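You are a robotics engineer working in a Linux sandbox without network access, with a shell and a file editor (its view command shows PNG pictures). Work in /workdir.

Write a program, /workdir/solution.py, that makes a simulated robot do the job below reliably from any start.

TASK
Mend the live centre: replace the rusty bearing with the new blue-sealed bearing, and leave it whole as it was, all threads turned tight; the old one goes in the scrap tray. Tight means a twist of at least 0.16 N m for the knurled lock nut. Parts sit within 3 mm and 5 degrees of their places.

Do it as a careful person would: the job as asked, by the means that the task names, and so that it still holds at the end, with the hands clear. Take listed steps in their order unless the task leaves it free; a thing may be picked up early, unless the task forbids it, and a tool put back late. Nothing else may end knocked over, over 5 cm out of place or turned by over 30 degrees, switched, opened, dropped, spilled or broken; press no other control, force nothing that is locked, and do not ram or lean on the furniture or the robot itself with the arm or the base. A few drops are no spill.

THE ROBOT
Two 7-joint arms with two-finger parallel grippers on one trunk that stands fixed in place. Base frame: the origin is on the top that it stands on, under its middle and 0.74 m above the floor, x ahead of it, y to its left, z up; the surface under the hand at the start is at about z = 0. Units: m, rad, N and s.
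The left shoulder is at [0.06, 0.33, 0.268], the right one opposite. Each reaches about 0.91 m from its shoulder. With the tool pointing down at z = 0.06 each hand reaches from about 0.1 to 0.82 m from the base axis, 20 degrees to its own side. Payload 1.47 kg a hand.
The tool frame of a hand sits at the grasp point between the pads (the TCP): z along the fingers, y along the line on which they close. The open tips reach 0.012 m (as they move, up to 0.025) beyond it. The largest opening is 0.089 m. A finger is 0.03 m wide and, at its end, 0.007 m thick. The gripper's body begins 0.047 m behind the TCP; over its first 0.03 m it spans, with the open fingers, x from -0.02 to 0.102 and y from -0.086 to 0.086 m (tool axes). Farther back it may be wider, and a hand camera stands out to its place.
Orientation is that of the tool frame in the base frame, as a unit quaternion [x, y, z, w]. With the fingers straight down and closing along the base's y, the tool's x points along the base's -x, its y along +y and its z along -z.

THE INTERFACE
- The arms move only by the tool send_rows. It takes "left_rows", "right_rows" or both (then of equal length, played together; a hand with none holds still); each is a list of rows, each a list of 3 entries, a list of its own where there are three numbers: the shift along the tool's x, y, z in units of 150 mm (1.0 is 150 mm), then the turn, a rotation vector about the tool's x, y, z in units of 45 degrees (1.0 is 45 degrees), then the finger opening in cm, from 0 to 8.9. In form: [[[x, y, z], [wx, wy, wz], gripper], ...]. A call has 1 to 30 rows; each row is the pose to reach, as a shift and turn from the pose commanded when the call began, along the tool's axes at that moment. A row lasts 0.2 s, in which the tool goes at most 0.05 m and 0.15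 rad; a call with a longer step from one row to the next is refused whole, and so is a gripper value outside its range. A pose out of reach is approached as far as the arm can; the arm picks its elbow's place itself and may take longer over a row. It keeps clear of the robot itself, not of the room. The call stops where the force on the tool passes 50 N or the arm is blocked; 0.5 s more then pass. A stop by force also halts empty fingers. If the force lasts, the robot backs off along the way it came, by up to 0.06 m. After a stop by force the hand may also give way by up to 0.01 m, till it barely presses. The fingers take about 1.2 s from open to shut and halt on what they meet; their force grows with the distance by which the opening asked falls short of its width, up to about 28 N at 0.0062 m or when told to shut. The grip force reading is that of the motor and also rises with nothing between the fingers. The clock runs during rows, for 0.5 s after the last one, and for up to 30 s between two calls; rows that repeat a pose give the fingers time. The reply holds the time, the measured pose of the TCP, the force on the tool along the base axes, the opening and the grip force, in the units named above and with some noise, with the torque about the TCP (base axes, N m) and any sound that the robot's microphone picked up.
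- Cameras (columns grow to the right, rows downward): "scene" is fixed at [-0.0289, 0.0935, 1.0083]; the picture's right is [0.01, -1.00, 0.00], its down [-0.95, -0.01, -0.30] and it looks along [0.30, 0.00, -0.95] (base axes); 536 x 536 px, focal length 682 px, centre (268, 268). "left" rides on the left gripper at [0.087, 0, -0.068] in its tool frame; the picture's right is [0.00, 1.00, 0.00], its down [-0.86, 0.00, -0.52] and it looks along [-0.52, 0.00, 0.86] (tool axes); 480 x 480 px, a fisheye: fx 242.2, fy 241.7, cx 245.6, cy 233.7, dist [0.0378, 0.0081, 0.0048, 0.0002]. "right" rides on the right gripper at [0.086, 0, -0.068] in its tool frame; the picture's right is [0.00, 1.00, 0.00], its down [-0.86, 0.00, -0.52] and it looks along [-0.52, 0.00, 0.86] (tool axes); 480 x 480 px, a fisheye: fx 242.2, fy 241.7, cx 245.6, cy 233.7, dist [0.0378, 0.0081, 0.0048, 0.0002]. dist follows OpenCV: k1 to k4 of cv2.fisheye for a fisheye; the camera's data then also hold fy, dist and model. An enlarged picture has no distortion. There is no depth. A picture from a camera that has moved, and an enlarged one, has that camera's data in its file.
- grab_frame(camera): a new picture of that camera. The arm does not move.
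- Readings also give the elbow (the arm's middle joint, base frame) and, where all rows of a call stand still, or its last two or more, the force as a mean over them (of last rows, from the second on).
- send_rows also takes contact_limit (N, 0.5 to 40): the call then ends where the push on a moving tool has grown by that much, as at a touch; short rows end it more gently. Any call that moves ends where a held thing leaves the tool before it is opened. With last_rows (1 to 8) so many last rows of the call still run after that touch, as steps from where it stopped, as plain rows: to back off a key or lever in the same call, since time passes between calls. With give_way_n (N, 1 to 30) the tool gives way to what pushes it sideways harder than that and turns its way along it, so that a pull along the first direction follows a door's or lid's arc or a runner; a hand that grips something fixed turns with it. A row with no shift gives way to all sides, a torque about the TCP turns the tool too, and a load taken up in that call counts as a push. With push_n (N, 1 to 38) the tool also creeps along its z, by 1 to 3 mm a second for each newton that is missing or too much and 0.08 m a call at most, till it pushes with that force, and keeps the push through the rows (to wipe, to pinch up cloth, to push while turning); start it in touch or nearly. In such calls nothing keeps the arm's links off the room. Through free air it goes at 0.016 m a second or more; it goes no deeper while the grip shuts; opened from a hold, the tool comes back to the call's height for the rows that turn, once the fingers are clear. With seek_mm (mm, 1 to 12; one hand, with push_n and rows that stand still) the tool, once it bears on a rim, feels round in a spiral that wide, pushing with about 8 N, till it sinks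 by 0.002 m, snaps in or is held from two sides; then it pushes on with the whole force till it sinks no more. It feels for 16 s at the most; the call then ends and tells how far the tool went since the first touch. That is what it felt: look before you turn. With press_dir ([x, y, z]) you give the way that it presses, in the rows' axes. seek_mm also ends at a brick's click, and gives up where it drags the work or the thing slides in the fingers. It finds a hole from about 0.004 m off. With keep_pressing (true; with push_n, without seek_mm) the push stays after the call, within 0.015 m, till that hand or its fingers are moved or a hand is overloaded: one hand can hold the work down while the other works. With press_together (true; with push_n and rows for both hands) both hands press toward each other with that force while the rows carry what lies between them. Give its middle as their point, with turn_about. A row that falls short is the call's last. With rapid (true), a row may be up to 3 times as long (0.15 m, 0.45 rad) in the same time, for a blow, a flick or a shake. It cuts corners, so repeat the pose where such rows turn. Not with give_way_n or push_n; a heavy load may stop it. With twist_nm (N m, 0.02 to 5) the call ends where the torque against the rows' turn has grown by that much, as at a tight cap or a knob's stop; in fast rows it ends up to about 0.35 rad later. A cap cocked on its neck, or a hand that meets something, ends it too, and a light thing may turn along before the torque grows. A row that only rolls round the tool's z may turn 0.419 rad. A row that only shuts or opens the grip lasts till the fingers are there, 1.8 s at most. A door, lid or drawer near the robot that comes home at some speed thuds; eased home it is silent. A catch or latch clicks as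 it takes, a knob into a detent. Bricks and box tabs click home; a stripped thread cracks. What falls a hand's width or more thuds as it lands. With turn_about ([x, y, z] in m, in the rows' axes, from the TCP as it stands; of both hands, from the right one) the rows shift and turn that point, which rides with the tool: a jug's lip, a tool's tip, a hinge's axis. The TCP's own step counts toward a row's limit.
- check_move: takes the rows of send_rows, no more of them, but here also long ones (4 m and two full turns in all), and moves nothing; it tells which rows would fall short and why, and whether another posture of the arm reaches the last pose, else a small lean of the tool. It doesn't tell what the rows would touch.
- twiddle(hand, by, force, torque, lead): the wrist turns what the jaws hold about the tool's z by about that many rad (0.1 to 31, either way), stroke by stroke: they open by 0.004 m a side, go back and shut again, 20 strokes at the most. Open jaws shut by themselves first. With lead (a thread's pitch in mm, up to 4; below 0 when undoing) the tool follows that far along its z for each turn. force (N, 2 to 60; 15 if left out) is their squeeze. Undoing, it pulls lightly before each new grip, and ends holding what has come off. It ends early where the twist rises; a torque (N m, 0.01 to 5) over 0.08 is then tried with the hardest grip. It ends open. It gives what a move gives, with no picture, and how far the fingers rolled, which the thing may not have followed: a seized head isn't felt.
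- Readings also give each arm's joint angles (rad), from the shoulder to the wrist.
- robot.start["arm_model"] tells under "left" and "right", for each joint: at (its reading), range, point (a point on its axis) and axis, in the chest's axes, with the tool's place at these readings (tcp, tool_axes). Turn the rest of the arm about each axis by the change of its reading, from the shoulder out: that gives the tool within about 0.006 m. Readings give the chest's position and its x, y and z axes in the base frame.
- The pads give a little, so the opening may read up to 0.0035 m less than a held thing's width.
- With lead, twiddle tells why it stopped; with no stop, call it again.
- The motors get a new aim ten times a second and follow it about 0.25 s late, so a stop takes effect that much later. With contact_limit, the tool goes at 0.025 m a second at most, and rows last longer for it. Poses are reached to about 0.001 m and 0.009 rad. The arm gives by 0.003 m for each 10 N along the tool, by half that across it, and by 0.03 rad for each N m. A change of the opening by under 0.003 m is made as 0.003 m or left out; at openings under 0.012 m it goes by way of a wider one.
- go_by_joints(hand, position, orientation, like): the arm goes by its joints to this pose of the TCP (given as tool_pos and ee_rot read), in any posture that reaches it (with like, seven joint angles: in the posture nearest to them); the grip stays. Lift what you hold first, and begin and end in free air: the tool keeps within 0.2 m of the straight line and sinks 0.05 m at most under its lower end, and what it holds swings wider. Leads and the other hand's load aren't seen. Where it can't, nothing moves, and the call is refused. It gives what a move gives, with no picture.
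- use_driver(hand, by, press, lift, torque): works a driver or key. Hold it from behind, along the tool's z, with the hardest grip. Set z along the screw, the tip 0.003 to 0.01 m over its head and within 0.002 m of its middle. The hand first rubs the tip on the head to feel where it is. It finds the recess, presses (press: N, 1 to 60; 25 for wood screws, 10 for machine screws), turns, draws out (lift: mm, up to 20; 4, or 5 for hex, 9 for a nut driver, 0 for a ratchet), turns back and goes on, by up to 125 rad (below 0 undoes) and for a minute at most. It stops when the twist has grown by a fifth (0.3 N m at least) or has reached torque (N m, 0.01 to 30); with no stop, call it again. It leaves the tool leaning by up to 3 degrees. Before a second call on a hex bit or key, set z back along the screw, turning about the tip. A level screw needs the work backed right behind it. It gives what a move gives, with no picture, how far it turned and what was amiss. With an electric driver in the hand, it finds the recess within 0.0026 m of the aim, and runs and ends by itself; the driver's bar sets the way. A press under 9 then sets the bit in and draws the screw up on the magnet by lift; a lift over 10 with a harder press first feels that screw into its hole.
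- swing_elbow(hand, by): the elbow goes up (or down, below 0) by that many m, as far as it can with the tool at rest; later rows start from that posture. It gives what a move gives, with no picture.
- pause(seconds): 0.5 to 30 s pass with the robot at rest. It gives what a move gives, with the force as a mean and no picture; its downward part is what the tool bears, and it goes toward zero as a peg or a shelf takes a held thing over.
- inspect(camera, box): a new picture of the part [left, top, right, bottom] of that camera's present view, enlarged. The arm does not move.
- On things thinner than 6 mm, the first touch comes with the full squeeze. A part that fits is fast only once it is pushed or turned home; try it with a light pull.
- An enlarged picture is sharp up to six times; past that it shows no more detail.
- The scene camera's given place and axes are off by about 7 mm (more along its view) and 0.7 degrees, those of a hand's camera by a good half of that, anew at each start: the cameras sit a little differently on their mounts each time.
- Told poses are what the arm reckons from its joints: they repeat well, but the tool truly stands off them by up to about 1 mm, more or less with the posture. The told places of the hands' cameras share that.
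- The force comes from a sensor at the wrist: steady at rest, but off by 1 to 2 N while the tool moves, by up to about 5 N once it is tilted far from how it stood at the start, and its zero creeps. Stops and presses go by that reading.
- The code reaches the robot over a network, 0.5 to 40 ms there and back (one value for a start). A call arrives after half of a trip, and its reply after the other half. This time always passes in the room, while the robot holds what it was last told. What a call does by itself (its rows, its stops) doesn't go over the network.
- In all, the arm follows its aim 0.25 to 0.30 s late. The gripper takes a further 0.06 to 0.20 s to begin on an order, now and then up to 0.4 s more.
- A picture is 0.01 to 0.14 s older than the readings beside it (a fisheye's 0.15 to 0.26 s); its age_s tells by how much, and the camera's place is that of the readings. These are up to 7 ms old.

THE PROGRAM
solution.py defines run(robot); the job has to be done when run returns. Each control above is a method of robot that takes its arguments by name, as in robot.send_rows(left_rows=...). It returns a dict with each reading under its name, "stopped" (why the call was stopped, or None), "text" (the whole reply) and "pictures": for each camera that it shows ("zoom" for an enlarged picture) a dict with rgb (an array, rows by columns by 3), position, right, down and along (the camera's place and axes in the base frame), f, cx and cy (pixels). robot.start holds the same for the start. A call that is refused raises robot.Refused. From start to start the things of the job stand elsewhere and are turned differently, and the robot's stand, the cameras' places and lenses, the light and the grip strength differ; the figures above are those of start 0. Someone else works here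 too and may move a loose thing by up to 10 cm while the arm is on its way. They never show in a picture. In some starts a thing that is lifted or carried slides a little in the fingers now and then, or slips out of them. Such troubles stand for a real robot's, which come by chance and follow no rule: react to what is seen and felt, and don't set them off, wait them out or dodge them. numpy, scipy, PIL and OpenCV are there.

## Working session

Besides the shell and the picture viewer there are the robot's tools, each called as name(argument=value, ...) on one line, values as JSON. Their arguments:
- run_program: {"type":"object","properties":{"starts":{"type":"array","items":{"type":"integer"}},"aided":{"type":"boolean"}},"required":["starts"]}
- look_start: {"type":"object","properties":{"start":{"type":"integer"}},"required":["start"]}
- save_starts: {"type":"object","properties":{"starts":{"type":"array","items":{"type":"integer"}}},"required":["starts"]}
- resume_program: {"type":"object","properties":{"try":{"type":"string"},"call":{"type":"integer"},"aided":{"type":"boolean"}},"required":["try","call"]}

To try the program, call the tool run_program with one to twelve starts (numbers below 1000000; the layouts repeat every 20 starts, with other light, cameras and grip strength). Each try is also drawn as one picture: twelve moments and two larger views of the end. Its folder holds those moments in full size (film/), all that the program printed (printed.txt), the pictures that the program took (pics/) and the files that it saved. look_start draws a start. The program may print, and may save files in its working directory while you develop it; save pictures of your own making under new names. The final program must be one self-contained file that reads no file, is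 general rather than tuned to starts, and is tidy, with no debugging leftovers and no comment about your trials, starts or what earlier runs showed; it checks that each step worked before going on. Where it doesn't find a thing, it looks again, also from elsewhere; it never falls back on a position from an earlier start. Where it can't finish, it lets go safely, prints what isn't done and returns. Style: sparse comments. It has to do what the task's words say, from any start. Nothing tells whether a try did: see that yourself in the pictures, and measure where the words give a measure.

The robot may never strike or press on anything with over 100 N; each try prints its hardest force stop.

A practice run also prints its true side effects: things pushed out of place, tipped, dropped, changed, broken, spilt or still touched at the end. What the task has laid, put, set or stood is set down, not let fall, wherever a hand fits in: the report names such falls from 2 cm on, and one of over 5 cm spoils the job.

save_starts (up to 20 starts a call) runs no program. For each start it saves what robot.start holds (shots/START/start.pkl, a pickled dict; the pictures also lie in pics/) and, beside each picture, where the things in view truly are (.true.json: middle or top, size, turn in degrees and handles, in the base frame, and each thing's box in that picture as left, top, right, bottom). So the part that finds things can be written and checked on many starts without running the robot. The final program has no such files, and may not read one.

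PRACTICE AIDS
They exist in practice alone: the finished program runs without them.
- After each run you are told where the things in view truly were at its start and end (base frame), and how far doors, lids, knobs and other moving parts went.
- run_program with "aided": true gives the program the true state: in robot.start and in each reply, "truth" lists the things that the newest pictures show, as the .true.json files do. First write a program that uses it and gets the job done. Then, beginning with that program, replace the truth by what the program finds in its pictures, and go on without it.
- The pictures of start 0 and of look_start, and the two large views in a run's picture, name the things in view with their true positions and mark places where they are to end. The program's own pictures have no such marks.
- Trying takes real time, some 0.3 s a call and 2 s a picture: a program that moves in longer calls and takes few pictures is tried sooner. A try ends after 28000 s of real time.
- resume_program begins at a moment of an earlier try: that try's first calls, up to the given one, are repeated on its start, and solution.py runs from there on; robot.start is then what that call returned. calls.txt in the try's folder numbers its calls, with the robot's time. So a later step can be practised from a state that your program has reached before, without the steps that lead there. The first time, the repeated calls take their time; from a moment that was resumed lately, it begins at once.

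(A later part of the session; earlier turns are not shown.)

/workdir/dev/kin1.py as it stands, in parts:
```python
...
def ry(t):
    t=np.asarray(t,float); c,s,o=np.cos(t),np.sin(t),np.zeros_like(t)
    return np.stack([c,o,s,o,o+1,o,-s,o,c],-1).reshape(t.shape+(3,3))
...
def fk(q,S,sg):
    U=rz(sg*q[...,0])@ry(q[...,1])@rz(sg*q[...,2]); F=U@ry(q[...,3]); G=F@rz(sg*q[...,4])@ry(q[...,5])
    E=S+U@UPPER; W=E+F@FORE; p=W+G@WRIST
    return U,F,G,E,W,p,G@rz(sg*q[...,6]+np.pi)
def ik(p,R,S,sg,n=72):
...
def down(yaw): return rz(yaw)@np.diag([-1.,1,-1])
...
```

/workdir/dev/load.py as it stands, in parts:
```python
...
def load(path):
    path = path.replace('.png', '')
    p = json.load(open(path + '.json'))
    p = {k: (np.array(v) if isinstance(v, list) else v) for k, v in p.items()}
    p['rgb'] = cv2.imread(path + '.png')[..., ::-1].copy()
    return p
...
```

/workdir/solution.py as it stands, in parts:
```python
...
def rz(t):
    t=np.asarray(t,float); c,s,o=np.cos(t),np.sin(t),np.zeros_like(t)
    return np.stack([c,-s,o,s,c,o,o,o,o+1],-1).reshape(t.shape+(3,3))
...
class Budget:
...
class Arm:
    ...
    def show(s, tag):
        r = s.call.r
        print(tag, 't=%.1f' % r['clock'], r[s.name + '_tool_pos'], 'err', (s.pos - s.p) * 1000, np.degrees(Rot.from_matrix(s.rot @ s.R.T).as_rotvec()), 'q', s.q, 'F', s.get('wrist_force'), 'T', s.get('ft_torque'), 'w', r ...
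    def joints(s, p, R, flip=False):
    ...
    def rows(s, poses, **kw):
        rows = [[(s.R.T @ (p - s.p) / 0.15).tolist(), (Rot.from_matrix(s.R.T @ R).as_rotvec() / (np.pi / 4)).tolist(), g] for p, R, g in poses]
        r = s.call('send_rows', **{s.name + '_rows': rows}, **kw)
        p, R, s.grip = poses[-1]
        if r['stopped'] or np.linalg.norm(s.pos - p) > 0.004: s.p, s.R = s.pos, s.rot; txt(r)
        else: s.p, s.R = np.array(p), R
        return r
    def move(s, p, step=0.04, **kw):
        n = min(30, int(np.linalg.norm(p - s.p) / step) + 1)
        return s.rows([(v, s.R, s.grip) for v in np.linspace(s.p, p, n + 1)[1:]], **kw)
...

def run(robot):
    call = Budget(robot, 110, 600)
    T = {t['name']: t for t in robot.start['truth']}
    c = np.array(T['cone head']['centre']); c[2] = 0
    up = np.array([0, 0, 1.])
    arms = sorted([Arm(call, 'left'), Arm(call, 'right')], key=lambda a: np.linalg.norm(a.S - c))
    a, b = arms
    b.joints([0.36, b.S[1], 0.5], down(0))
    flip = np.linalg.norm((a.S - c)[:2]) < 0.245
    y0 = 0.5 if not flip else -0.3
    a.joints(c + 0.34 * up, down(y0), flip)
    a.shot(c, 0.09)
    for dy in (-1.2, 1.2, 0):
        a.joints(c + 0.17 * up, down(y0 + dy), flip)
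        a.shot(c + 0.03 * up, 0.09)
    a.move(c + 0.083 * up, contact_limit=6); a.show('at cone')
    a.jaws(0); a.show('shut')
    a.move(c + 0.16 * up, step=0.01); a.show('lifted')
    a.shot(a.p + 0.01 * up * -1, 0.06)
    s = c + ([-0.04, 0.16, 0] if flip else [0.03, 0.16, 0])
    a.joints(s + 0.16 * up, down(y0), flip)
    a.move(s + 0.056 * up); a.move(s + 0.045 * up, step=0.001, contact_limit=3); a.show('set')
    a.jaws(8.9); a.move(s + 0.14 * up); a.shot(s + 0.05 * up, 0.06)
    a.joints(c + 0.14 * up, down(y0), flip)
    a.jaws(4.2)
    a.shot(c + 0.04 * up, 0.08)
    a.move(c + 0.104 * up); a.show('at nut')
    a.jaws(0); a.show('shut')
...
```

```bash
cd /workdir; cat runs/005_start7/printed.txt | cut -c1-260 | head -90; python3 - <<'E'
import json
for i in range(20):
    L={}
    for c in ('scene','left','right'):
        for t in json.load(open(f'/workdir/shots/{i}/pics/000_{c}.true.json'))['things']:
            if 'leaflet' in t['name']: L[tuple(t['centre'])]=(t['size'],t['yaw'])
    print(i,L)
E
```

```text
  like [ 0.92 -0.54 -0.52  1.63 -0.28  1.98 -2.79] cost 0.33 low 0.392 dev 0.042
   | head pan, tilt: [0.923, 0.995]
joints real 0.6 t=1.5 [0.3598, -0.331, 0.5002] err [-0.2 -1.   0.2] [ 0.11 -0.34  0.  ] q [ 0.9  -0.54 -0.51  1.63 -0.28  1.97 -2.8 ] F [-0.1 -0.1  0.4] T [ 0.02  0.   -0.01] w 0.0887 0.2 None
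  like [-1.89 -0.46  0.66  2.05 -2.86 -1.47 -1.61] cost 1.10 low 0.339 dev 0.355
   | head pan, tilt: [0.923, 0.995]
joints real 1.9 t=6.4 [0.2096, 0.5096, 0.3401] err [-0.4 -0.4  0.1] [ 0.13  0.1  -0.19] q [-2.   -0.51  0.71  2.06 -2.82 -1.48 -1.69] F [-0.2  0.1  0. ] T [-0.01 -0.03  0.  ] w 0.0887 0.1 None
  like [-1.91 -0.35  0.84  2.45 -2.83 -0.95 -2.79] cost 0.41 low 0.17 dev 0.012
   | head pan, tilt: [0.923, 0.995]
joints real 0.7 t=8.3 [0.2103, 0.5101, 0.1697] err [ 0.3  0.1 -0.3] [ 0.16  0.01 -0.08] q [-1.82 -0.31  0.78  2.45 -2.87 -0.94 -2.73] F [ 0.1 -0.1  0.1] T [0.02 0.03 0.  ] w 0.0887 0.0 None
  like [-1.97 -0.37  0.88  2.45 -2.79 -0.96 -0.44] cost 0.39 low 0.17 dev 0.0
REFUSED it found no way there; nothing moved
joints real 0.1 t=8.3 [0.2103, 0.5101, 0.1697] err [ 0.3  0.1 -0.3] [ 0.16  0.01 -0.08] q [-1.82 -0.31  0.78  2.45 -2.87 -0.94 -2.73] F [ 0.1 -0.1  0.1] T [0.02 0.03 0.  ] w 0.0887 0.0 None
  like [-1.95 -0.36  0.86  2.45 -2.81 -0.96 -1.61] cost 0.33 low 0.17 dev 0.0
   | head pan, tilt: [0.923, 0.995]
joints real 0.8 t=10.2 [0.2099, 0.5102, 0.1702] err [-0.1  0.2  0.2] [0.15 0.21 0.05] q [-2.06 -0.42  0.93  2.46 -2.74 -0.98 -1.71] F [ 0.1 -0.1  0.1] T [0.01 0.02 0.  ] w 0.0887 0.1 None
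at cone t=14.3 [0.2098, 0.5103, 0.0835] err [-0.2  0.3  0.5] [ 0.03  0.23 -0.19] q [-2.42 -0.24  1.39  2.56 -2.77 -0.67 -1.64] F [0.1 0.3 0.1] T [-0.05  0.02  0.  ] w 0.0887 0.2 None
shut t=16.4 [0.21, 0.5106, 0.0835] err [0.  0.6 0.5] [ 0.13  0.1  -0.19] q [-2.42 -0.24  1.39  2.56 -2.77 -0.67 -1.64] F [0.2 0.7 0.3] T [-0.08  0.01  0.  ] w 0.0516 27.4 None
lifted t=18.5 [0.2106, 0.5097, 0.1604] err [ 0.6 -0.3  0.4] [ 0.13  0.1  -0.19] q [-2.14 -0.45  1.    2.48 -2.69 -0.97 -1.77] F [-0.2  0.2 -6. ] T [-0.03 -0.02  0.01] w 0.0516 27.7 None
  like [-0.4   0.34 -1.05  2.01 -2.79 -0.99 -1.92] cost 0.53 low 0.155 dev 0.064
REFUSED it found no way there; nothing moved
joints real 0.2 t=18.5 [0.2106, 0.5097, 0.1604] err [ 0.6 -0.3  0.4] [ 0.13  0.1  -0.19] q [-2.14 -0.45  1.    2.48 -2.69 -0.97 -1.77] F [-0.2  0.2 -6. ] T [-0.03 -0.02  0.01] w 0.0516 27.7 None
   | left hand out of reach, approached as far as the arm can: row 3 (row 3: joint 1 at its end (1 is at the shoulder); short by 0.004 m and 0.0 rad) | left joints allow a turn about the tool's z of: [0.698, -5.585] | head pan, tilt: [0.923, 0.995]
   | left hand out of reach, approached as far as the arm can: row 2 (row 2: joint 1 at its end (1 is at the shoulder); short by 0.004 m and 0.017 rad) | left joints allow a turn about the tool's z of: [0.698, -5.585] | head pan, tilt: [0.923, 0.995]
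set t=21.4 [0.1875, 0.6061, 0.0986] err [0. 0. 0.] [0. 0. 0.] q [-3.06 -0.74  1.55  2.38 -2.23 -1.01 -2.42] F [-0.1 -0.1 -6. ] T [ 0.01 -0.02  0.01] w 0.0508 27.8 None
   | left hand out of reach, approached as far as the arm can: row 1 (row 1: joint 1 at its end (1 is at the shoulder); short by 0.036 m and 0.017 rad) | left joints allow a turn about the tool's z of: [0.698, -5.585] | head pan, tilt: [0.923, 0.995]
  like [-2.03 -0.31  0.97  2.5  -2.8  -0.86 -1.61] cost 0.40 low 0.101 dev 0.024
   | head pan, tilt: [0.923, 0.995]
joints real 0.8 t=25.4 [0.2102, 0.5096, 0.14] err [ 0.2 -0.4  0. ] [ 0.08 -0.24  0.17] q [-2.04 -0.32  0.97  2.5  -2.78 -0.86 -1.63] F [-0.1  0.2  0. ] T [-0.04 -0.01  0.  ] w 0.0887 0.0 None
at nut t=27.5 [0.21, 0.51, 0.1036] err [ 0.   0.  -0.4] [-0.13 -0.1   0.17] q [-2.18 -0.22  1.16  2.53 -2.83 -0.72 -1.56] F [0.6 0.  0.2] T [ 0.    0.08 -0.01] w 0.0415 0.0 None
shut t=28.8 [0.2101, 0.5105, 0.1038] err [ 0.1  0.5 -0.2] [ 0.08 -0.24  0.17] q [-2.17 -0.22  1.15  2.53 -2.83 -0.72 -1.57] F [1.2 2.1 0.3] T [ 0.05 -0.02  0.02] w 0.0293 27.2 None
twist t=30.4 [0.2104, 0.5103, 0.1038] err [ 0.4  0.3 -0.2] [ 0.22 -0.14 -0.59] q [-2.19 -0.24  1.16  2.54 -2.81 -0.73 -1.5 ] F [1.1 3.6 0.1] T [-0.01  0.05 -0.29] w 0.0287 28.0 None
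twist t=31.9 [0.2104, 0.5105, 0.1039] err [ 0.4  0.5 -0.1] [ 0.24 -0.08  0.17] q [-2.32 -0.34  1.23  2.55 -2.67 -0.76 -1.16] F [1.7 2.6 0. ] T [ 0.03  0.03 -0.03] w 0.0287 28.0 None
 back t=34.0 [0.2097, 0.5102, 0.1033] err [-0.3  0.2 -0.7] [-0.08 -0.08 -0.54] q [-1.82 -0.11  0.87  2.52 -3.   -0.7  -2.61] F [ 0.2 -0.2  0. ] T [0.03 0.04 0.  ] w 0.0423 0.0 None
 turn t=37.4 [0.2106, 0.5109, 0.1048] err [ 0.6  0.9 -2.2] [ 0.05 -0.1   0.34] q [-2.47 -0.57  1.26  2.59 -2.41 -0.89 -0.82] F [ 2.8  3.1 -5.8] T [ 0.13 -0.09 -0.03] w 0.0299 27.7 None
     T knurled lock nut [0.21, 0.51, 0.085] 85.0 0 [0.078, 0.091]
 back t=40.1 [0.2098, 0.5102, 0.1071] err [-0.2  0.2  0.1] [ 0.16  0.   -0.38] q [-1.83 -0.14  0.88  2.52 -2.98 -0.71 -2.63] F [-0.3  0.2  0.1] T [-0.01 -0.04  0.01] w 0.042 0.0 None
 turn t=43.5 [0.2104, 0.5104, 0.105] err [ 0.4  0.4 -2.7] [ 0.36 -0.2   0.24] q [-2.44 -0.54  1.25  2.59 -2.44 -0.86 -0.78] F [ 3.2  3.6 -5.8] T [ 0.02 -0.04 -0.03] w 0.0296 28.1 None
     T knurled lock nut [0.21, 0.51, 0.085] -131.0 0 [0.079, 0.092]
 back t=46.3 [0.2102, 0.5098, 0.1078] err [ 0.2 -0.2  0.1] [-0.08 -0.24 -0.22] q [-1.79 -0.13  0.84  2.52 -2.99 -0.71 -2.62] F [ 0.1 -0.5 -0.1] T [0.05 0.02 0.  ] w 0.042 0.0 None
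 turn t=49.6 [0.2104, 0.5105, 0.1058] err [ 0.4  0.5 -2.6] [ 0.21 -0.15  0.6 ] q [-2.42 -0.51  1.25  2.58 -2.48 -0.85 -0.74] F [ 3.4  4.3 -8. ] T [ 0.04 -0.07 -0.03] w 0.0293 27.4 None
     T knurled lock nut [0.21, 0.51, 0.086] 12.0 0 [0.08, 0.093]
 back t=52.4 [0.2108, 0.5102, 0.1082] err [ 0.8  0.2 -0.2] [ 0.16  0.   -0.3 ] q [-1.81 -0.13  0.87  2.52 -2.99 -0.72 -2.62] F [0.4 0.2 0. ] T [-0.04  0.06  0.  ] w 0.0423 0.1 None
 turn t=55.5 [0.2106, 0.5109, 0.1062] err [ 0.6  0.9 -2.9] [ 0.31 -0.36  0.08] q [-2.4  -0.47  1.24  2.57 -2.52 -0.83 -0.69] F [ 3.   3.7 -7.8] T [ 0.07 -0.05 -0.03] w 0.0293 27.9 None
     T knurled lock nut [0.21, 0.51, 0.087] 156.0 0 [0.08, 0.093]
     T knurled lock nut [0.21, 0.51, 0.087] 156.0 0 [0.08, 0.093]
  like [-0.22 -0.47  0.65  2.61 -2.8  -0.95  1.75] cost 0.47 low 0.16 dev 0.062
   | head pan, tilt: [0.923, 0.995]
joints real 1.2 t=61.6 [0.2102, 0.2102, 0.1599] err [ 0.2  0.2 -0.1] [-0.08 -0.08  0.05] q [-0.25 -0.48  0.67  2.61 -2.78 -0.95  1.72] F [0.1 0.  0.2] T [-0.01  0.02 -0.01] w 0.0415 0.0 None
every row is in reach dict_keys(['stopped', 'text', 'every row is in reach', 'truth', 'pictures'])
tray t=63.0 [0.2102, 0.2103, 0.0403] err [0.2 0.3 0.3] [-0.16  0.16  0.21] q [-0.58 -0.04  1.21  2.7  -3.05 -0.45  2.13] F [ 0.  -0.3  0.1] T [0.03 0.   0.01] w 0.0415 0.1 None
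0 {(0.524, 0.221, 0.133): ([0.42, 0.193, 0.265], -93.0)}
1 {(0.501, 0.111, 0.133): ([0.42, 0.193, 0.265], -85.0)}
2 {(0.489, -0.18, 0.133): ([0.42, 0.193, 0.265], -90.0), (0.414, 0.388, 0.133): ([0.42, 0.193, 0.265], -100.0)}
3 {(0.581, 0.134, 0.133): ([0.42, 0.193, 0.265], -90.0)}
4 {(0.547, 0.143, 0.133): ([0.42, 0.193, 0.265], -83.0)}
5 {(0.508, 0.06, 0.133): ([0.42, 0.193, 0.265], -85.0)}
6 {(0.532, 0.034, 0.133): ([0.42, 0.193, 0.265], -97.0)}
7 {(0.489, -0.18, 0.133): ([0.42, 0.193, 0.265], -90.0)}
8 {(0.475, -0.079, 0.133): ([0.42, 0.193, 0.265], -106.0), (0.489, -0.78, 0.133): ([0.42, 0.193, 0.265], -90.0)}
9 {(0.382, 0.494, 0.133): ([0.42, 0.193, 0.265], -90.0), (0.489, -0.18, 0.133): ([0.42, 0.193, 0.265], -90.0)}
10 {(0.489, -0.18, 0.133): ([0.42, 0.193, 0.265], -90.0)}
11 {(0.513, 0.044, 0.133): ([0.42, 0.193, 0.265], -80.0)}
12 {(0.474, -0.064, 0.133): ([0.42, 0.193, 0.265], -106.0), (0.489, -0.78, 0.133): ([0.42, 0.193, 0.265], -90.0)}
13 {(0.554, 0.171, 0.133): ([0.42, 0.193, 0.265], -99.0)}
14 {(0.355, 0.022, 0.133): ([0.42, 0.193, 0.265], -35.0)}
15 {(0.489, -0.18, 0.133): ([0.42, 0.193, 0.265], -90.0)}
16 {(0.521, 0.123, 0.133): ([0.42, 0.193, 0.265], -84.0)}
17 {(0.489, -0.18, 0.133): ([0.42, 0.193, 0.265], -90.0)}
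18 {(0.516, 0.045, 0.133): ([0.42, 0.193, 0.265], -89.0)}
19 {(0.489, -0.18, 0.133): ([0.42, 0.193, 0.265], -90.0)}
```

```bash
cd /workdir; cat > dev/t1.py <<'E'
import sys; sys.path.insert(0,'dev')
from kin1 import *
S=np.array([0.06,0.33,0.268]); sg=-1
LO=np.array([-3.054,-2.02,-3.054,-0.05,-3.054,-1.658,-3.054]); HI=np.array([3.054,2.05,3.054,3.159,3.054,3.1,3.054])
for r in (0.13,0.155,0.19,0.21,0.234,0.26,0.7,0.74,0.78):
  for z in (0.028,0.062,0.1,0.17,0.3):
    out=[]
    for tilt in (0,10,20,30):
        p=S+[r,0,0]; p[2]=z
        R=ry(np.radians(tilt if r<0.5 else -tilt))@down(1.57)
        Q=ik(p,R,S,sg,144)
        if len(Q):
            U,F,G,E,W,_,_=fk(Q,S,sg)
            m=np.minimum(Q-LO,HI-Q).min(1)
            ok=(m>0)&(Q[:,5]>-0.3)&(abs(Q[:,4])<0.5)&(abs(Q[:,2])<0.5)&(E[:,2]>0.3)
            if ok.any():
                k=np.argmin(np.where(ok,abs(Q[:,2]),9)); out.append('t%d q2 %.2f q4 %.2f q6 %.2f W %s'%(tilt,Q[k,1],Q[k,3],Q[k,5],(W[k]-S)[[0,2]])); continue
        out.append('t%d -'%tilt)
    print(r,z,' | '.join(out))
E
python3 dev/t1.py
```

```text
0.13 0.028 t0 - | t10 - | t20 q2 -0.47 q4 3.12 q6 0.83 W [0.14 0.02] | t30 q2 -0.23 q4 2.98 q6 0.92 W [0.19 0.01]
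0.13 0.062 t0 - | t10 - | t20 q2 -0.65 q4 3.10 q6 1.05 W [0.14 0.05] | t30 q2 -0.39 q4 2.96 q6 1.10 W [0.19 0.05]
0.13 0.1 t0 - | t10 q2 -1.16 q4 3.16 q6 1.32 W [0.1  0.09] | t20 q2 -0.80 q4 3.04 q6 1.25 W [0.14 0.09] | t30 q2 -0.54 q4 2.92 q6 1.28 W [0.19 0.08]
0.13 0.17 t0 q2 -1.50 q4 3.08 q6 1.57 W [0.05 0.15] | t10 q2 -1.19 q4 2.98 q6 1.53 W [0.1  0.16] | t20 q2 -0.93 q4 2.89 q6 1.53 W [0.14 0.16] | t30 q2 -0.70 q4 2.79 q6 1.57 W [0.19 0.15]
0.13 0.3 t0 q2 -1.28 q4 2.65 q6 1.77 W [0.05 0.28] | t10 q2 -1.09 q4 2.58 q6 1.83 W [0.1  0.29] | t20 q2 -0.92 q4 2.51 q6 1.90 W [0.14 0.29] | t30 q2 -0.75 q4 2.45 q6 1.97 W [0.19 0.28]
0.155 0.028 t0 - | t10 - | t20 q2 -0.34 q4 3.04 q6 0.79 W [0.17 0.02] | t30 q2 -0.15 q4 2.89 q6 0.92 W [0.21 0.01]
0.155 0.062 t0 - | t10 q2 -0.80 q4 3.16 q6 0.96 W [0.12 0.05] | t20 q2 -0.51 q4 3.02 q6 0.99 W [0.17 0.05] | t30 q2 -0.29 q4 2.88 q6 1.08 W [0.21 0.05]
0.155 0.1 t0 - | t10 q2 -0.93 q4 3.10 q6 1.15 W [0.12 0.09] | t20 q2 -0.65 q4 2.97 q6 1.18 W [0.17 0.09] | t30 q2 -0.42 q4 2.84 q6 1.25 W [0.21 0.08]
0.155 0.17 t0 q2 -1.32 q4 3.04 q6 1.42 W [0.08 0.15] | t10 q2 -1.04 q4 2.93 q6 1.42 W [0.12 0.16] | t20 q2 -0.80 q4 2.83 q6 1.46 W [0.17 0.16] | t30 q2 -0.58 q4 2.72 q6 1.52 W [0.21 0.15]
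0.155 0.3 t0 q2 -1.18 q4 2.63 q6 1.69 W [0.08 0.28] | t10 q2 -1.00 q4 2.55 q6 1.77 W [0.12 0.29] | t20 q2 -0.82 q4 2.47 q6 1.85 W [0.17 0.29] | t30 q2 -0.66 q4 2.40 q6 1.93 W [0.21 0.28]
0.19 0.028 t0 - | t10 q2 -0.38 q4 3.07 q6 0.62 W [0.16 0.02] | t20 q2 -0.21 q4 2.92 q6 0.78 W [0.2  0.02] | t30 q2 -0.04 q4 2.77 q6 0.93 W [0.25 0.01]
0.19 0.062 t0 - | t10 q2 -0.56 q4 3.05 q6 0.82 W [0.16 0.05] | t20 q2 -0.35 q4 2.90 q6 0.94 W [0.2  0.05] | t30 q2 -0.17 q4 2.76 q6 1.07 W [0.25 0.05]
0.19 0.1 t0 q2 -0.97 q4 3.14 q6 0.97 W [0.11 0.08] | t10 q2 -0.70 q4 3.00 q6 1.02 W [0.16 0.09] | t20 q2 -0.48 q4 2.86 q6 1.11 W [0.2  0.09] | t30 q2 -0.29 q4 2.73 q6 1.22 W [0.25 0.08]
0.19 0.17 t0 q2 -1.09 q4 2.98 q6 1.25 W [0.11 0.15] | t10 q2 -0.85 q4 2.86 q6 1.31 W [0.16 0.16] | t20 q2 -0.63 q4 2.74 q6 1.39 W [0.2  0.16] | t30 q2 -0.44 q4 2.62 q6 1.48 W [0.25 0.15]
0.19 0.3 t0 q2 -1.04 q4 2.59 q6 1.59 W [0.11 0.28] | t10 q2 -0.86 q4 2.49 q6 1.69 W [0.16 0.29] | t20 q2 -0.69 q4 2.40 q6 1.79 W [0.2  0.29] | t30 q2 -0.53 q4 2.31 q6 1.89 W [0.25 0.28]
0.21 0.028 t0 q2 -0.44 q4 3.16 q6 0.42 W [0.13 0.01] | t10 q2 -0.29 q4 3.01 q6 0.60 W [0.18 0.02] | t20 q2 -0.14 q4 2.86 q6 0.78 W [0.22 0.02] | t30 q2 0.01 q4 2.71 q6 0.95 W [0.27 0.01]
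0.21 0.062 t0 q2 -0.65 q4 3.14 q6 0.66 W [0.13 0.04] | t10 q2 -0.46 q4 2.99 q6 0.79 W [0.18 0.05] | t20 q2 -0.28 q4 2.84 q6 0.93 W [0.22 0.05] | t30 q2 -0.10 q4 2.69 q6 1.08 W [0.27 0.05]
0.21 0.1 t0 q2 -0.82 q4 3.09 q6 0.88 W [0.13 0.08] | t10 q2 -0.60 q4 2.94 q6 0.97 W [0.18 0.09] | t20 q2 -0.40 q4 2.80 q6 1.09 W [0.22 0.09] | t30 q2 -0.21 q4 2.66 q6 1.22 W [0.27 0.08]
0.21 0.17 t0 q2 -0.97 q4 2.94 q6 1.18 W [0.13 0.15] | t10 q2 -0.75 q4 2.81 q6 1.26 W [0.18 0.16] | t20 q2 -0.55 q4 2.68 q6 1.36 W [0.22 0.16] | t30 q2 -0.36 q4 2.56 q6 1.47 W [0.27 0.15]
0.21 0.3 t0 q2 -0.96 q4 2.56 q6 1.54 W [0.13 0.28] | t10 q2 -0.79 q4 2.45 q6 1.65 W [0.18 0.29] | t20 q2 -0.62 q4 2.35 q6 1.76 W [0.22 0.29] | t30 q2 -0.46 q4 2.26 q6 1.87 W [0.27 0.28]
0.234 0.028 t0 q2 -0.32 q4 3.08 q6 0.39 W [0.16 0.01] | t10 q2 -0.20 q4 2.93 q6 0.59 W [0.2  0.02] | t20 q2 -0.07 q4 2.77 q6 0.78 W [0.25 0.02] | t30 q2 0.08 q4 2.62 q6 0.97 W [0.29 0.01]
0.234 0.062 t0 q2 -0.51 q4 3.06 q6 0.59 W [0.16 0.04] | t10 q2 -0.35 q4 2.91 q6 0.76 W [0.2  0.05] | t20 q2 -0.19 q4 2.76 q6 0.92 W [0.25 0.05] | t30 q2 -0.03 q4 2.61 q6 1.08 W [0.29 0.05]
0.234 0.1 t0 q2 -0.67 q4 3.01 q6 0.80 W [0.16 0.08] | t10 q2 -0.48 q4 2.87 q6 0.93 W [0.2  0.09] | t20 q2 -0.30 q4 2.72 q6 1.07 W [0.25 0.09] | t30 q2 -0.13 q4 2.58 q6 1.22 W [0.29 0.08]
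0.234 0.17 t0 q2 -0.84 q4 2.88 q6 1.10 W [0.16 0.15] | t10 q2 -0.64 q4 2.74 q6 1.21 W [0.2  0.16] | t20 q2 -0.45 q4 2.61 q6 1.33 W [0.25 0.16] | t30 q2 -0.28 q4 2.49 q6 1.45 W [0.29 0.15]
0.234 0.3 t0 q2 -0.87 q4 2.52 q6 1.49 W [0.16 0.28] | t10 q2 -0.70 q4 2.41 q6 1.61 W [0.2  0.29] | t20 q2 -0.53 q4 2.30 q6 1.73 W [0.25 0.29] | t30 q2 -0.38 q4 2.19 q6 1.85 W [0.29 0.28]
0.26 0.028 t0 q2 -0.22 q4 2.99 q6 0.37 W [0.18 0.01] | t10 q2 -0.12 q4 2.84 q6 0.60 W [0.23 0.02] | t20 q2 0.01 q4 2.69 q6 0.80 W [0.27 0.02] | t30 q2 0.14 q4 2.53 q6 0.99 W [0.32 0.01]
0.26 0.062 t0 q2 -0.39 q4 2.97 q6 0.55 W [0.18 0.04] | t10 q2 -0.25 q4 2.82 q6 0.74 W [0.23 0.05] | t20 q2 -0.11 q4 2.67 q6 0.93 W [0.27 0.05] | t30 q2 0.05 q4 2.52 q6 1.10 W [0.32 0.05]
0.26 0.1 t0 q2 -0.54 q4 2.94 q6 0.74 W [0.18 0.08] | t10 q2 -0.37 q4 2.79 q6 0.90 W [0.23 0.09] | t20 q2 -0.21 q4 2.64 q6 1.06 W [0.27 0.09] | t30 q2 -0.05 q4 2.49 q6 1.23 W [0.32 0.08]
0.26 0.17 t0 q2 -0.71 q4 2.81 q6 1.03 W [0.18 0.15] | t10 q2 -0.52 q4 2.67 q6 1.17 W [0.23 0.16] | t20 q2 -0.35 q4 2.53 q6 1.31 W [0.27 0.16] | t30 q2 -0.19 q4 2.40 q6 1.45 W [0.32 0.15]
0.26 0.3 t0 q2 -0.77 q4 2.47 q6 1.44 W [0.18 0.28] | t10 q2 -0.60 q4 2.35 q6 1.57 W [0.23 0.29] | t20 q2 -0.44 q4 2.23 q6 1.70 W [0.27 0.29] | t30 q2 -0.29 q4 2.12 q6 1.84 W [0.32 0.28]
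0.7 0.028 t0 q2 1.08 q4 0.96 q6 1.10 W [0.62 0.01] | t10 q2 0.91 q4 1.32 q6 0.74 W [ 0.58 -0.01] | t20 q2 0.83 q4 1.55 q6 0.41 W [ 0.54 -0.03] | t30 q2 0.80 q4 1.71 q6 0.11 W [ 0.51 -0.06]
0.7 0.062 t0 q2 1.03 q4 0.94 q6 1.17 W [0.62 0.04] | t10 q2 0.86 q4 1.31 q6 0.80 W [0.58 0.02] | t20 q2 0.76 q4 1.56 q6 0.47 W [ 0.54 -0.  ] | t30 q2 0.72 q4 1.73 q6 0.17 W [ 0.51 -0.03]
0.7 0.1 t0 q2 1.00 q4 0.90 q6 1.25 W [0.62 0.08] | t10 q2 0.80 q4 1.29 q6 0.87 W [0.58 0.06] | t20 q2 0.70 q4 1.55 q6 0.55 W [0.54 0.04] | t30 q2 0.65 q4 1.73 q6 0.24 W [0.51 0.01]
0.7 0.17 t0 q2 1.00 q4 0.70 q6 1.44 W [0.62 0.15] | t10 q2 0.73 q4 1.21 q6 1.03 W [0.58 0.13] | t20 q2 0.60 q4 1.49 q6 0.70 W [0.54 0.11] | t30 q2 0.53 q4 1.70 q6 0.39 W [0.51 0.08]
0.7 0.3 t0 - | t10 q2 0.78 q4 0.76 q6 1.43 W [0.58 0.26] | t20 q2 0.53 q4 1.23 q6 1.03 W [0.54 0.24] | t30 q2 0.40 q4 1.51 q6 0.71 W [0.51 0.21]
0.74 0.028 t0 - | t10 q2 1.10 q4 0.97 q6 0.89 W [ 0.62 -0.01] | t20 q2 0.96 q4 1.30 q6 0.53 W [ 0.58 -0.03] | t30 q2 0.91 q4 1.50 q6 0.21 W [ 0.55 -0.06]
0.74 0.062 t0 - | t10 q2 1.05 q4 0.97 q6 0.95 W [0.62 0.02] | t20 q2 0.90 q4 1.30 q6 0.59 W [ 0.58 -0.  ] | t30 q2 0.84 q4 1.51 q6 0.26 W [ 0.55 -0.03]
0.74 0.1 t0 - | t10 q2 1.00 q4 0.94 q6 1.02 W [0.62 0.06] | t20 q2 0.84 q4 1.29 q6 0.66 W [0.58 0.04] | t30 q2 0.77 q4 1.52 q6 0.33 W [0.55 0.01]
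0.74 0.17 t0 - | t10 q2 0.97 q4 0.80 q6 1.20 W [0.62 0.13] | t20 q2 0.76 q4 1.23 q6 0.80 W [0.58 0.11] | t30 q2 0.66 q4 1.49 q6 0.47 W [0.55 0.08]
0.74 0.3 t0 - | t10 - | t20 q2 0.75 q4 0.87 q6 1.17 W [0.58 0.24] | t30 q2 0.56 q4 1.27 q6 0.79 W [0.55 0.21]
0.78 0.028 t0 - | t10 - | t20 q2 1.15 q4 0.94 q6 0.70 W [ 0.62 -0.03] | t30 q2 1.05 q4 1.23 q6 0.34 W [ 0.59 -0.06]
0.78 0.062 t0 - | t10 - | t20 q2 1.09 q4 0.95 q6 0.75 W [ 0.62 -0.  ] | t30 q2 0.98 q4 1.25 q6 0.39 W [ 0.59 -0.03]
0.78 0.1 t0 - | t10 - | t20 q2 1.04 q4 0.94 q6 0.81 W [0.62 0.04] | t30 q2 0.92 q4 1.25 q6 0.45 W [0.59 0.01]
0.78 0.17 t0 - | t10 - | t20 q2 0.98 q4 0.84 q6 0.97 W [0.62 0.11] | t30 q2 0.82 q4 1.22 q6 0.58 W [0.59 0.08]
0.78 0.3 t0 - | t10 - | t20 - | t30 q2 0.77 q4 0.93 q6 0.92 W [0.59 0.21]
```

```bash
cd /workdir; cp solution.py dev/scratch_005.py; python3 - <<'E'
s=open('dev/scratch_005.py').read()
s=s[:s.index('def run(robot):')]
s+='''
def run(robot):
    call = Budget(robot, 70, 400)
    a = Arm(call, 'left')
    up = np.array([0, 0, 1.])
    for r, tilt, cam in [(0.234, 0, 1.57), (0.215, 0, 0), (0.19, 12, 1.57), (0.155, 22, 1.57), (0.13, 30, 3.14), (0.15, 22, 3.14)]:
        p = np.array([0.06, 0.33 + r, 0.15])
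        R = rz(np.pi / 2) @ ry(np.radians(tilt)) @ down(-cam)
        print('----', r, tilt, cam, R[:, 0], R[:, 2])
        a.joints(p, R)
        a.move(p - 0.046 * up, step=0.02); a.show('mid')
        if tilt == 0:
            Rs = [rz(v) @ R for v in (0.4, 0.8, 1.2)]
            a.rows([(a.p, v, 4.2) for v in Rs]); a.show('roll+')
            Rs = [rz(v) @ R for v in (0.8, 0.4, 0, -0.4, -0.8, -1.2)] if cam < 1 else [rz(v) @ R for v in (0.8, 0.4, 0, -0.4, -0.6)]
            a.rows([(a.p, v, 4.2) for v in Rs]); a.show('roll-')
            a.joints(p, R)
        a.move(p - 0.11 * up, step=0.02); a.show('low')
        a.move(p, step=0.02); a.show('up')
'''
open('solution.py','w').write(s)
E
```

```text
(no output)
```

run_program(starts=[7], aided=true)

```text
start 7: the program ran to its end; ended at 47 s after 30 calls; force stops 0; side effects: none; picture: runs/006_start7/film.png
truly, at the start (base frame, m): blue-sealed bearing middle [0.038, 0.796, 0.006], turned -71.0 degrees; cone head middle [0.21, 0.51, 0.076], turned -90.0 degrees; centre scrap top [0.21, 0.21, 0.004], turned -90.0 degrees; blue valve middle [0.22, 0.04, 0.038], turned -90.0 degrees; red valve middle [0.22, -0.02, 0.038], turned -90.0 degrees; yellow valve middle [0.22, -0.08, 0.038], turned -90.0 degrees; valve block middle [0.22, -0.02, 0.008], turned -90.0 degrees; leaflet middle [0.489, -0.18, 0.133], turned -90.0 degrees; scrap tray middle [0.21, 0.21, 0.014], turned -90.0 degrees
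truly, at the end (base frame, m): blue-sealed bearing middle [0.038, 0.796, 0.006], turned -71.0 degrees; cone head middle [0.21, 0.51, 0.076], turned -90.0 degrees; centre scrap top [0.21, 0.21, 0.004], turned -90.0 degrees; scrap tray middle [0.21, 0.21, 0.014], turned -90.0 degrees; blue valve middle [0.22, 0.04, 0.038], turned -90.0 degrees; red valve middle [0.22, -0.02, 0.038], turned -90.0 degrees; leaflet middle [0.444, 0.559, 0.133], turned -98.0 degrees; yellow valve middle [0.22, -0.08, 0.038], turned -90.0 degrees; valve block middle [0.22, -0.02, 0.008], turned -90.0 degrees; leaflet middle [0.489, -0.18, 0.133], turned -90.0 degrees
0.0601, 0.4843, 0.1504] err [ 0.1 -0.7  0.4] [0.21 0.   0.07] q [-1.55 -0.73 -0.02  2.85 -0.01  1.4   1.58] F [-0.1  0.1 -0.2] T [-0.01 -0.01  0.01] w 0.042 0.0 None
mid t=31.8 [0.0602, 0.485, 0.1037] err [ 0.2  0.  -0.3] [-0.15  0.    0.07] q [-1.55 -0.62 -0.03  2.94 -0.01  1.21  1.59] F [ 0.1 -0.3  0.1] T [0.04 0.03 0.  ] w 0.042 0.1 None
low t=33.1 [0.0598, 0.4848, 0.0396] err [-0.2 -0.2 -0.4] [-0.01  0.    0.07] q [-1.54 -0.36 -0.04  3.   -0.02  0.88  1.58] F [0.  0.1 0.1] T [0.   0.   0.01] w 0.042 0.1 None
up t=34.9 [0.0601, 0.4848, 0.1498] err [ 0.1 -0.2 -0.2] [0.21 0.   0.07] q [-1.55 -0.73 -0.02  2.85 -0.01  1.4   1.58] F [-0.4 -0.1 -0.2] T [ 0.   -0.05  0.02] w 0.042 0.0 None
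---- 0.13 30 3.14 [-0.    0.87 -0.5 ] [-0.   -0.5  -0.87]
  like [-1.57 -0.66  0.    2.83  0.    1.49  0.  ] cost 0.09 low 0.149 dev 0.001
   | head pan, tilt: [0.923, 0.995]
joints real 1.0 t=37.3 [0.0602, 0.4601, 0.1499] err [ 0.2  0.1 -0.1] [ 0.    0.11 -0.12] q [-1.53 -0.66 -0.04  2.83 -0.02  1.49  0.02] F [ 0.  -0.1  0.1] T [0.01 0.01 0.  ] w 0.042 0.0 None
mid t=38.5 [0.0599, 0.4597, 0.1035] err [-0.1 -0.3 -0.5] [-0.08  0.19 -0.14] q [-1.52 -0.55 -0.05  2.91 -0.02  1.3   0.03] F [0.2 0.3 0. ] T [-0.03  0.02  0.  ] w 0.042 0.0 None
low t=39.8 [0.0603, 0.4597, 0.0401] err [ 0.3 -0.3  0.1] [-0.08  0.19 -0.14] q [-1.51 -0.29 -0.07  2.97 -0.02  0.99  0.02] F [0.  0.  0.1] T [ 0.01 -0.01  0.01] w 0.042 0.1 None
up t=41.6 [0.0597, 0.4603, 0.1504] err [-0.3  0.3  0.4] [ 0.16  0.27 -0.16] q [-1.52 -0.67 -0.04  2.83 -0.02  1.5   0.03] F [ 0.2 -0.3 -0.1] T [ 0.02  0.02 -0.02] w 0.042 0.1 None
---- 0.15 22 3.14 [-0.    0.93 -0.37] [-0.   -0.37 -0.93]
  like [-1.57 -0.75  0.    2.86  0.    1.41  0.  ] cost 0.02 low 0.15 dev 0.001
   | head pan, tilt: [0.923, 0.995]
joints real 0.4 t=42.4 [0.0601, 0.4808, 0.1501] err [0.1 0.8 0.1] [-0.02  0.12 -0.12] q [-1.52 -0.74 -0.05  2.86 -0.03  1.41  0.03] F [ 0.2 -0.1  0.4] T [ 0.04  0.03 -0.01] w 0.042 0.1 None
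mid t=43.6 [0.0596, 0.4801, 0.1042] err [-0.4  0.1  0.2] [-0.1   0.05 -0.1 ] q [-1.54 -0.64 -0.04  2.95 -0.02  1.22  0.02] F [ 0.2 -0.2  0.3] T [ 0.04  0.03 -0.01] w 0.042 0.1 None
low t=44.9 [0.0598, 0.48, 0.0396] err [-0.2  0.  -0.4] [-0.18  0.12 -0.12] q [-1.52 -0.38 -0.05  3.02 -0.03  0.89  0.02] F [-0.1 -0.2  0.2] T [ 0.05 -0.02  0.02] w 0.042 0.1 None
up t=46.6 [0.0601, 0.4801, 0.1498] err [ 0.1  0.1 -0.2] [ 0.06  0.05 -0.1 ] q [-1.53 -0.75 -0.04  2.87 -0.02  1.41  0.02] F [ 0.  -0.1 -0.1] T [ 0.01  0.   -0.01] w 0.042 0.1 None
```

```bash
cd /workdir; cut -c1-230 runs/006_start7/printed.txt | head -40
```

```text
---- 0.234 0 1.57 [-1. -0.  0.] [ 0.  0. -1.]
  like [-1.57 -0.8   0.    2.92  0.    1.02  1.57] cost 0.17 low 0.15 dev 0.011
   | head pan, tilt: [0.923, 0.995]
joints real 0.9 t=1.9 [0.0601, 0.564, 0.1503] err [ 0.1 -0.   0.3] [0.11 0.   0.07] q [-1.56 -0.81 -0.01  2.92 -0.01  1.02  1.58] F [-0.2 -0.1  0.3] T [ 0.01 -0.03  0.01] w 0.0887 0.1 None
mid t=3.0 [0.0598, 0.5635, 0.1039] err [-0.2 -0.5 -0.1] [0.   0.   0.07] q [-1.56 -0.69 -0.02  3.01 -0.02  0.82  1.58] F [0.1 0.  0.4] T [-0.01  0.02  0.  ] w 0.0887 0.1 None
roll+ t=4.7 [0.0602, 0.5638, 0.1037] err [ 0.2 -0.2 -0.3] [ 0.09  0.06 -0.15] q [-1.77 -0.7   0.25  3.    0.21  0.83  2.62] F [ 0.1 -0.1  0.3] T [0.02 0.02 0.  ] w 0.042 0.1 None
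roll- t=6.3 [0.0603, 0.5638, 0.1043] err [ 0.3 -0.2  0.3] [ 0.    0.   -0.11] q [-1.44 -0.69 -0.16  3.01 -0.14  0.83  1.07] F [-0.1  0.3  0.3] T [-0.04  0.    0.01] w 0.042 0.0 None
  like [-1.51 -0.81 -0.06  2.92 -0.05  1.02  1.61] cost 0.13 low 0.104 dev 0.002
   | head pan, tilt: [0.923, 0.995]
joints real 0.8 t=7.6 [0.0606, 0.564, 0.1497] err [ 0.6 -0.  -0.3] [-0.    0.34 -0.05] q [-1.51 -0.81 -0.06  2.92 -0.06  1.02  1.62] F [ 0.3  0.  -0.1] T [0.   0.05 0.  ] w 0.042 0.1 None
low t=9.4 [0.0597, 0.5634, 0.0399] err [-0.3 -0.6 -0.1] [ 0.    0.   -0.16] q [-1.51 -0.4  -0.09  3.08 -0.07  0.47  1.62] F [ 0.4 -0.1  0.5] T [0.   0.07 0.01] w 0.042 0.0 None
up t=11.1 [0.0601, 0.5632, 0.1501] err [ 0.1 -0.8  0.1] [ 0.23  0.   -0.16] q [-1.51 -0.81 -0.07  2.93 -0.06  1.02  1.62] F [ 0.2  0.  -0.1] T [-0.01  0.04  0.  ] w 0.042 0.2 None
---- 0.215 0 0 [-0. -1.  0.] [ 0.  0. -1.]
  like [-1.95 -0.97  0.4   2.96  0.36  1.14  2.84] cost 0.70 low 0.15 dev 0.005
   | head pan, tilt: [0.923, 0.995]
joints real 1.0 t=13.2 [0.0598, 0.5453, 0.1497] err [-0.2  0.3 -0.3] [0.08 0.08 0.16] q [-1.94 -0.97  0.39  2.96  0.35  1.13  2.85] F [-0.1  0.1  0. ] T [-0.01 -0.02  0.  ] w 0.042 0.0 None
mid t=14.4 [0.0601, 0.5449, 0.1039] err [ 0.1 -0.1 -0.1] [0.   0.16 0.  ] q [-1.97 -0.87  0.51  3.05  0.47  0.96  2.8 ] F [ 0.   0.  -0.2] T [0.   0.01 0.  ] w 0.042 0.0 None
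roll+ t=15.3 [0.0606, 0.5452, 0.1044] err [0.6 0.2 0.4] [ -0.07   0.25 -42.86] q [-2.19 -1.    0.77  3.02  0.72  1.09  3.07] F [0.  0.4 0.4] T [-0.05  0.01  0.  ] w 0.042 0.0 None
roll- t=17.1 [0.0601, 0.5454, 0.1042] err [0.1 0.4 0.2] [  0.04  -0.23 -43.39] q [-1.83 -0.83  0.33  3.05  0.31  0.91  0.96] F [-0.1  0.1 -0.2] T [-0.02 -0.01  0.01] w 0.042 0.0 None
  like [-1.95 -0.97  0.4   2.96  0.36  1.14  2.84] cost 0.69 low 0.104 dev 0.002
   | head pan, tilt: [0.923, 0.995]
joints real 1.2 t=19.9 [0.06, 0.5453, 0.1503] err [0.  0.3 0.3] [0.08 0.08 0.16] q [-1.94 -0.97  0.39  2.96  0.35  1.14  2.85] F [-0.1  0.2  0.2] T [-0.03 -0.02 -0.01] w 0.042 0.1 None
low t=21.6 [0.0599, 0.5444, 0.0394] err [-0.1 -0.6 -0.6] [0.   0.   0.16] q [-1.9  -0.52  0.51  3.12  0.49  0.54  2.84] F [ 0.1  0.  -0.1] T [-0.01  0.03  0.  ] w 0.042 0.1 None
up t=23.4 [0.0603, 0.545, 0.1502] err [0.3 0.  0.2] [0.24 0.08 0.16] q [-1.98 -0.99  0.43  2.96  0.39  1.15  2.81] F [-0.1 -0.1 -0.4] T [ 0.02 -0.02 -0.01] w 0.042 0.0 None
---- 0.19 12 1.57 [-1. -0.  0.] [-0.   -0.21 -0.98]
  like [-1.57 -0.78  0.    2.88  0.    1.25  1.57] cost 0.15 low 0.15 dev 0.008
   | head pan, tilt: [0.923, 0.995]
joints real 0.9 t=25.5 [0.06, 0.5198, 0.1502] err [ 0.  -0.2  0.2] [-0.06 -0.23  0.09] q [-1.56 -0.77 -0.01  2.88 -0.    1.25  1.57] F [-0.2  0.1  0.5] T [ 0.01 -0.02  0.01] w 0.042 0.1 None
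mid t=26.6 [0.0599, 0.5196, 0.1034] err [-0.1 -0.4 -0.6] [-0.17  0.    0.07] q [-1.56 -0.67 -0.01  2.96 -0.01  1.06  1.58] F [ 0.2 -0.1  0.2] T [ 0.01  0.03 -0.01] w 0.042 0.1 None
low t=28.0 [0.0601, 0.5196, 0.0396] err [ 0.1 -0.4 -0.4] [-0.17  0.    0.07] q [-1.56 -0.41 -0.02  3.04 -0.01  0.72  1.58] F [ 0.1 -0.2 -0.1] T [0.02 0.01 0.01] w 0.042 0.0 None
up t=29.7 [0.06, 0.5201, 0.1503] err [0.  0.1 0.3] [0.07 0.   0.07] q [-1.55 -0.78 -0.02  2.88 -0.01  1.25  1.58] F [-0.2 -0.3  0.2] T [ 0.04 -0.01  0.  ] w 0.042 0.0 None
---- 0.155 22 1.57 [-1. -0.  0.] [-0.   -0.37 -0.93]
  like [-1.57 -0.72  0.    2.85  0.    1.4   1.57] cost 0.01 low 0.149 dev 0.001
   | head pan, tilt: [0.923, 0.995]
joints real 0.4 t=30.6 [0.0601, 0.4843, 0.1504] err [ 0.1 -0.7  0.4] [0.21 0.   0.07] q [-1.55 -0.73 -0.02  2.85 -0.01  1.4   1.58] F [-0.1  0.1 -0.2] T [-0.01 -0.01  0.01] w 0.042 0.0 None
mid t=31.8 [0.0602, 0.485, 0.1037] err [ 0.2  0.  -0.3] [-0.15  0.    0.07] q [-1.55 -0.62 -0.03  2.94 -0.01  1.21  1.59] F [ 0.1 -0.3  0.1] T [0.04 0.03 0.  ] w 0.042 0.1 None
low t=33.1 [0.0598, 0.4848, 0.0396] err [-0.2 -0.2 -0.4] [-0.01  0.    0.07] q [-1.54 -0.36 -0.04  3.   -0.02  0.88  1.58] F [0.  0.1 0.1] T [0.   0.   0.01] w 0.042 0.1 None
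up t=34.9 [0.0601, 0.4848, 0.1498] err [ 0.1 -0.2 -0.2] [0.21 0.   0.07] q [-1.55 -0.73 -0.02  2.85 -0.01  1.4   1.58] F [-0.4 -0.1 -0.2] T [ 0.   -0.05  0.02] w 0.042 0.0 None
---- 0.13 30 3.14 [-0.    0.87 -0.5 ] [-0.   -0.5  -0.87]
  like [-1.57 -0.66  0.    2.83  0.    1.49  0.  ] cost 0.09 low 0.149 dev 0.001
```

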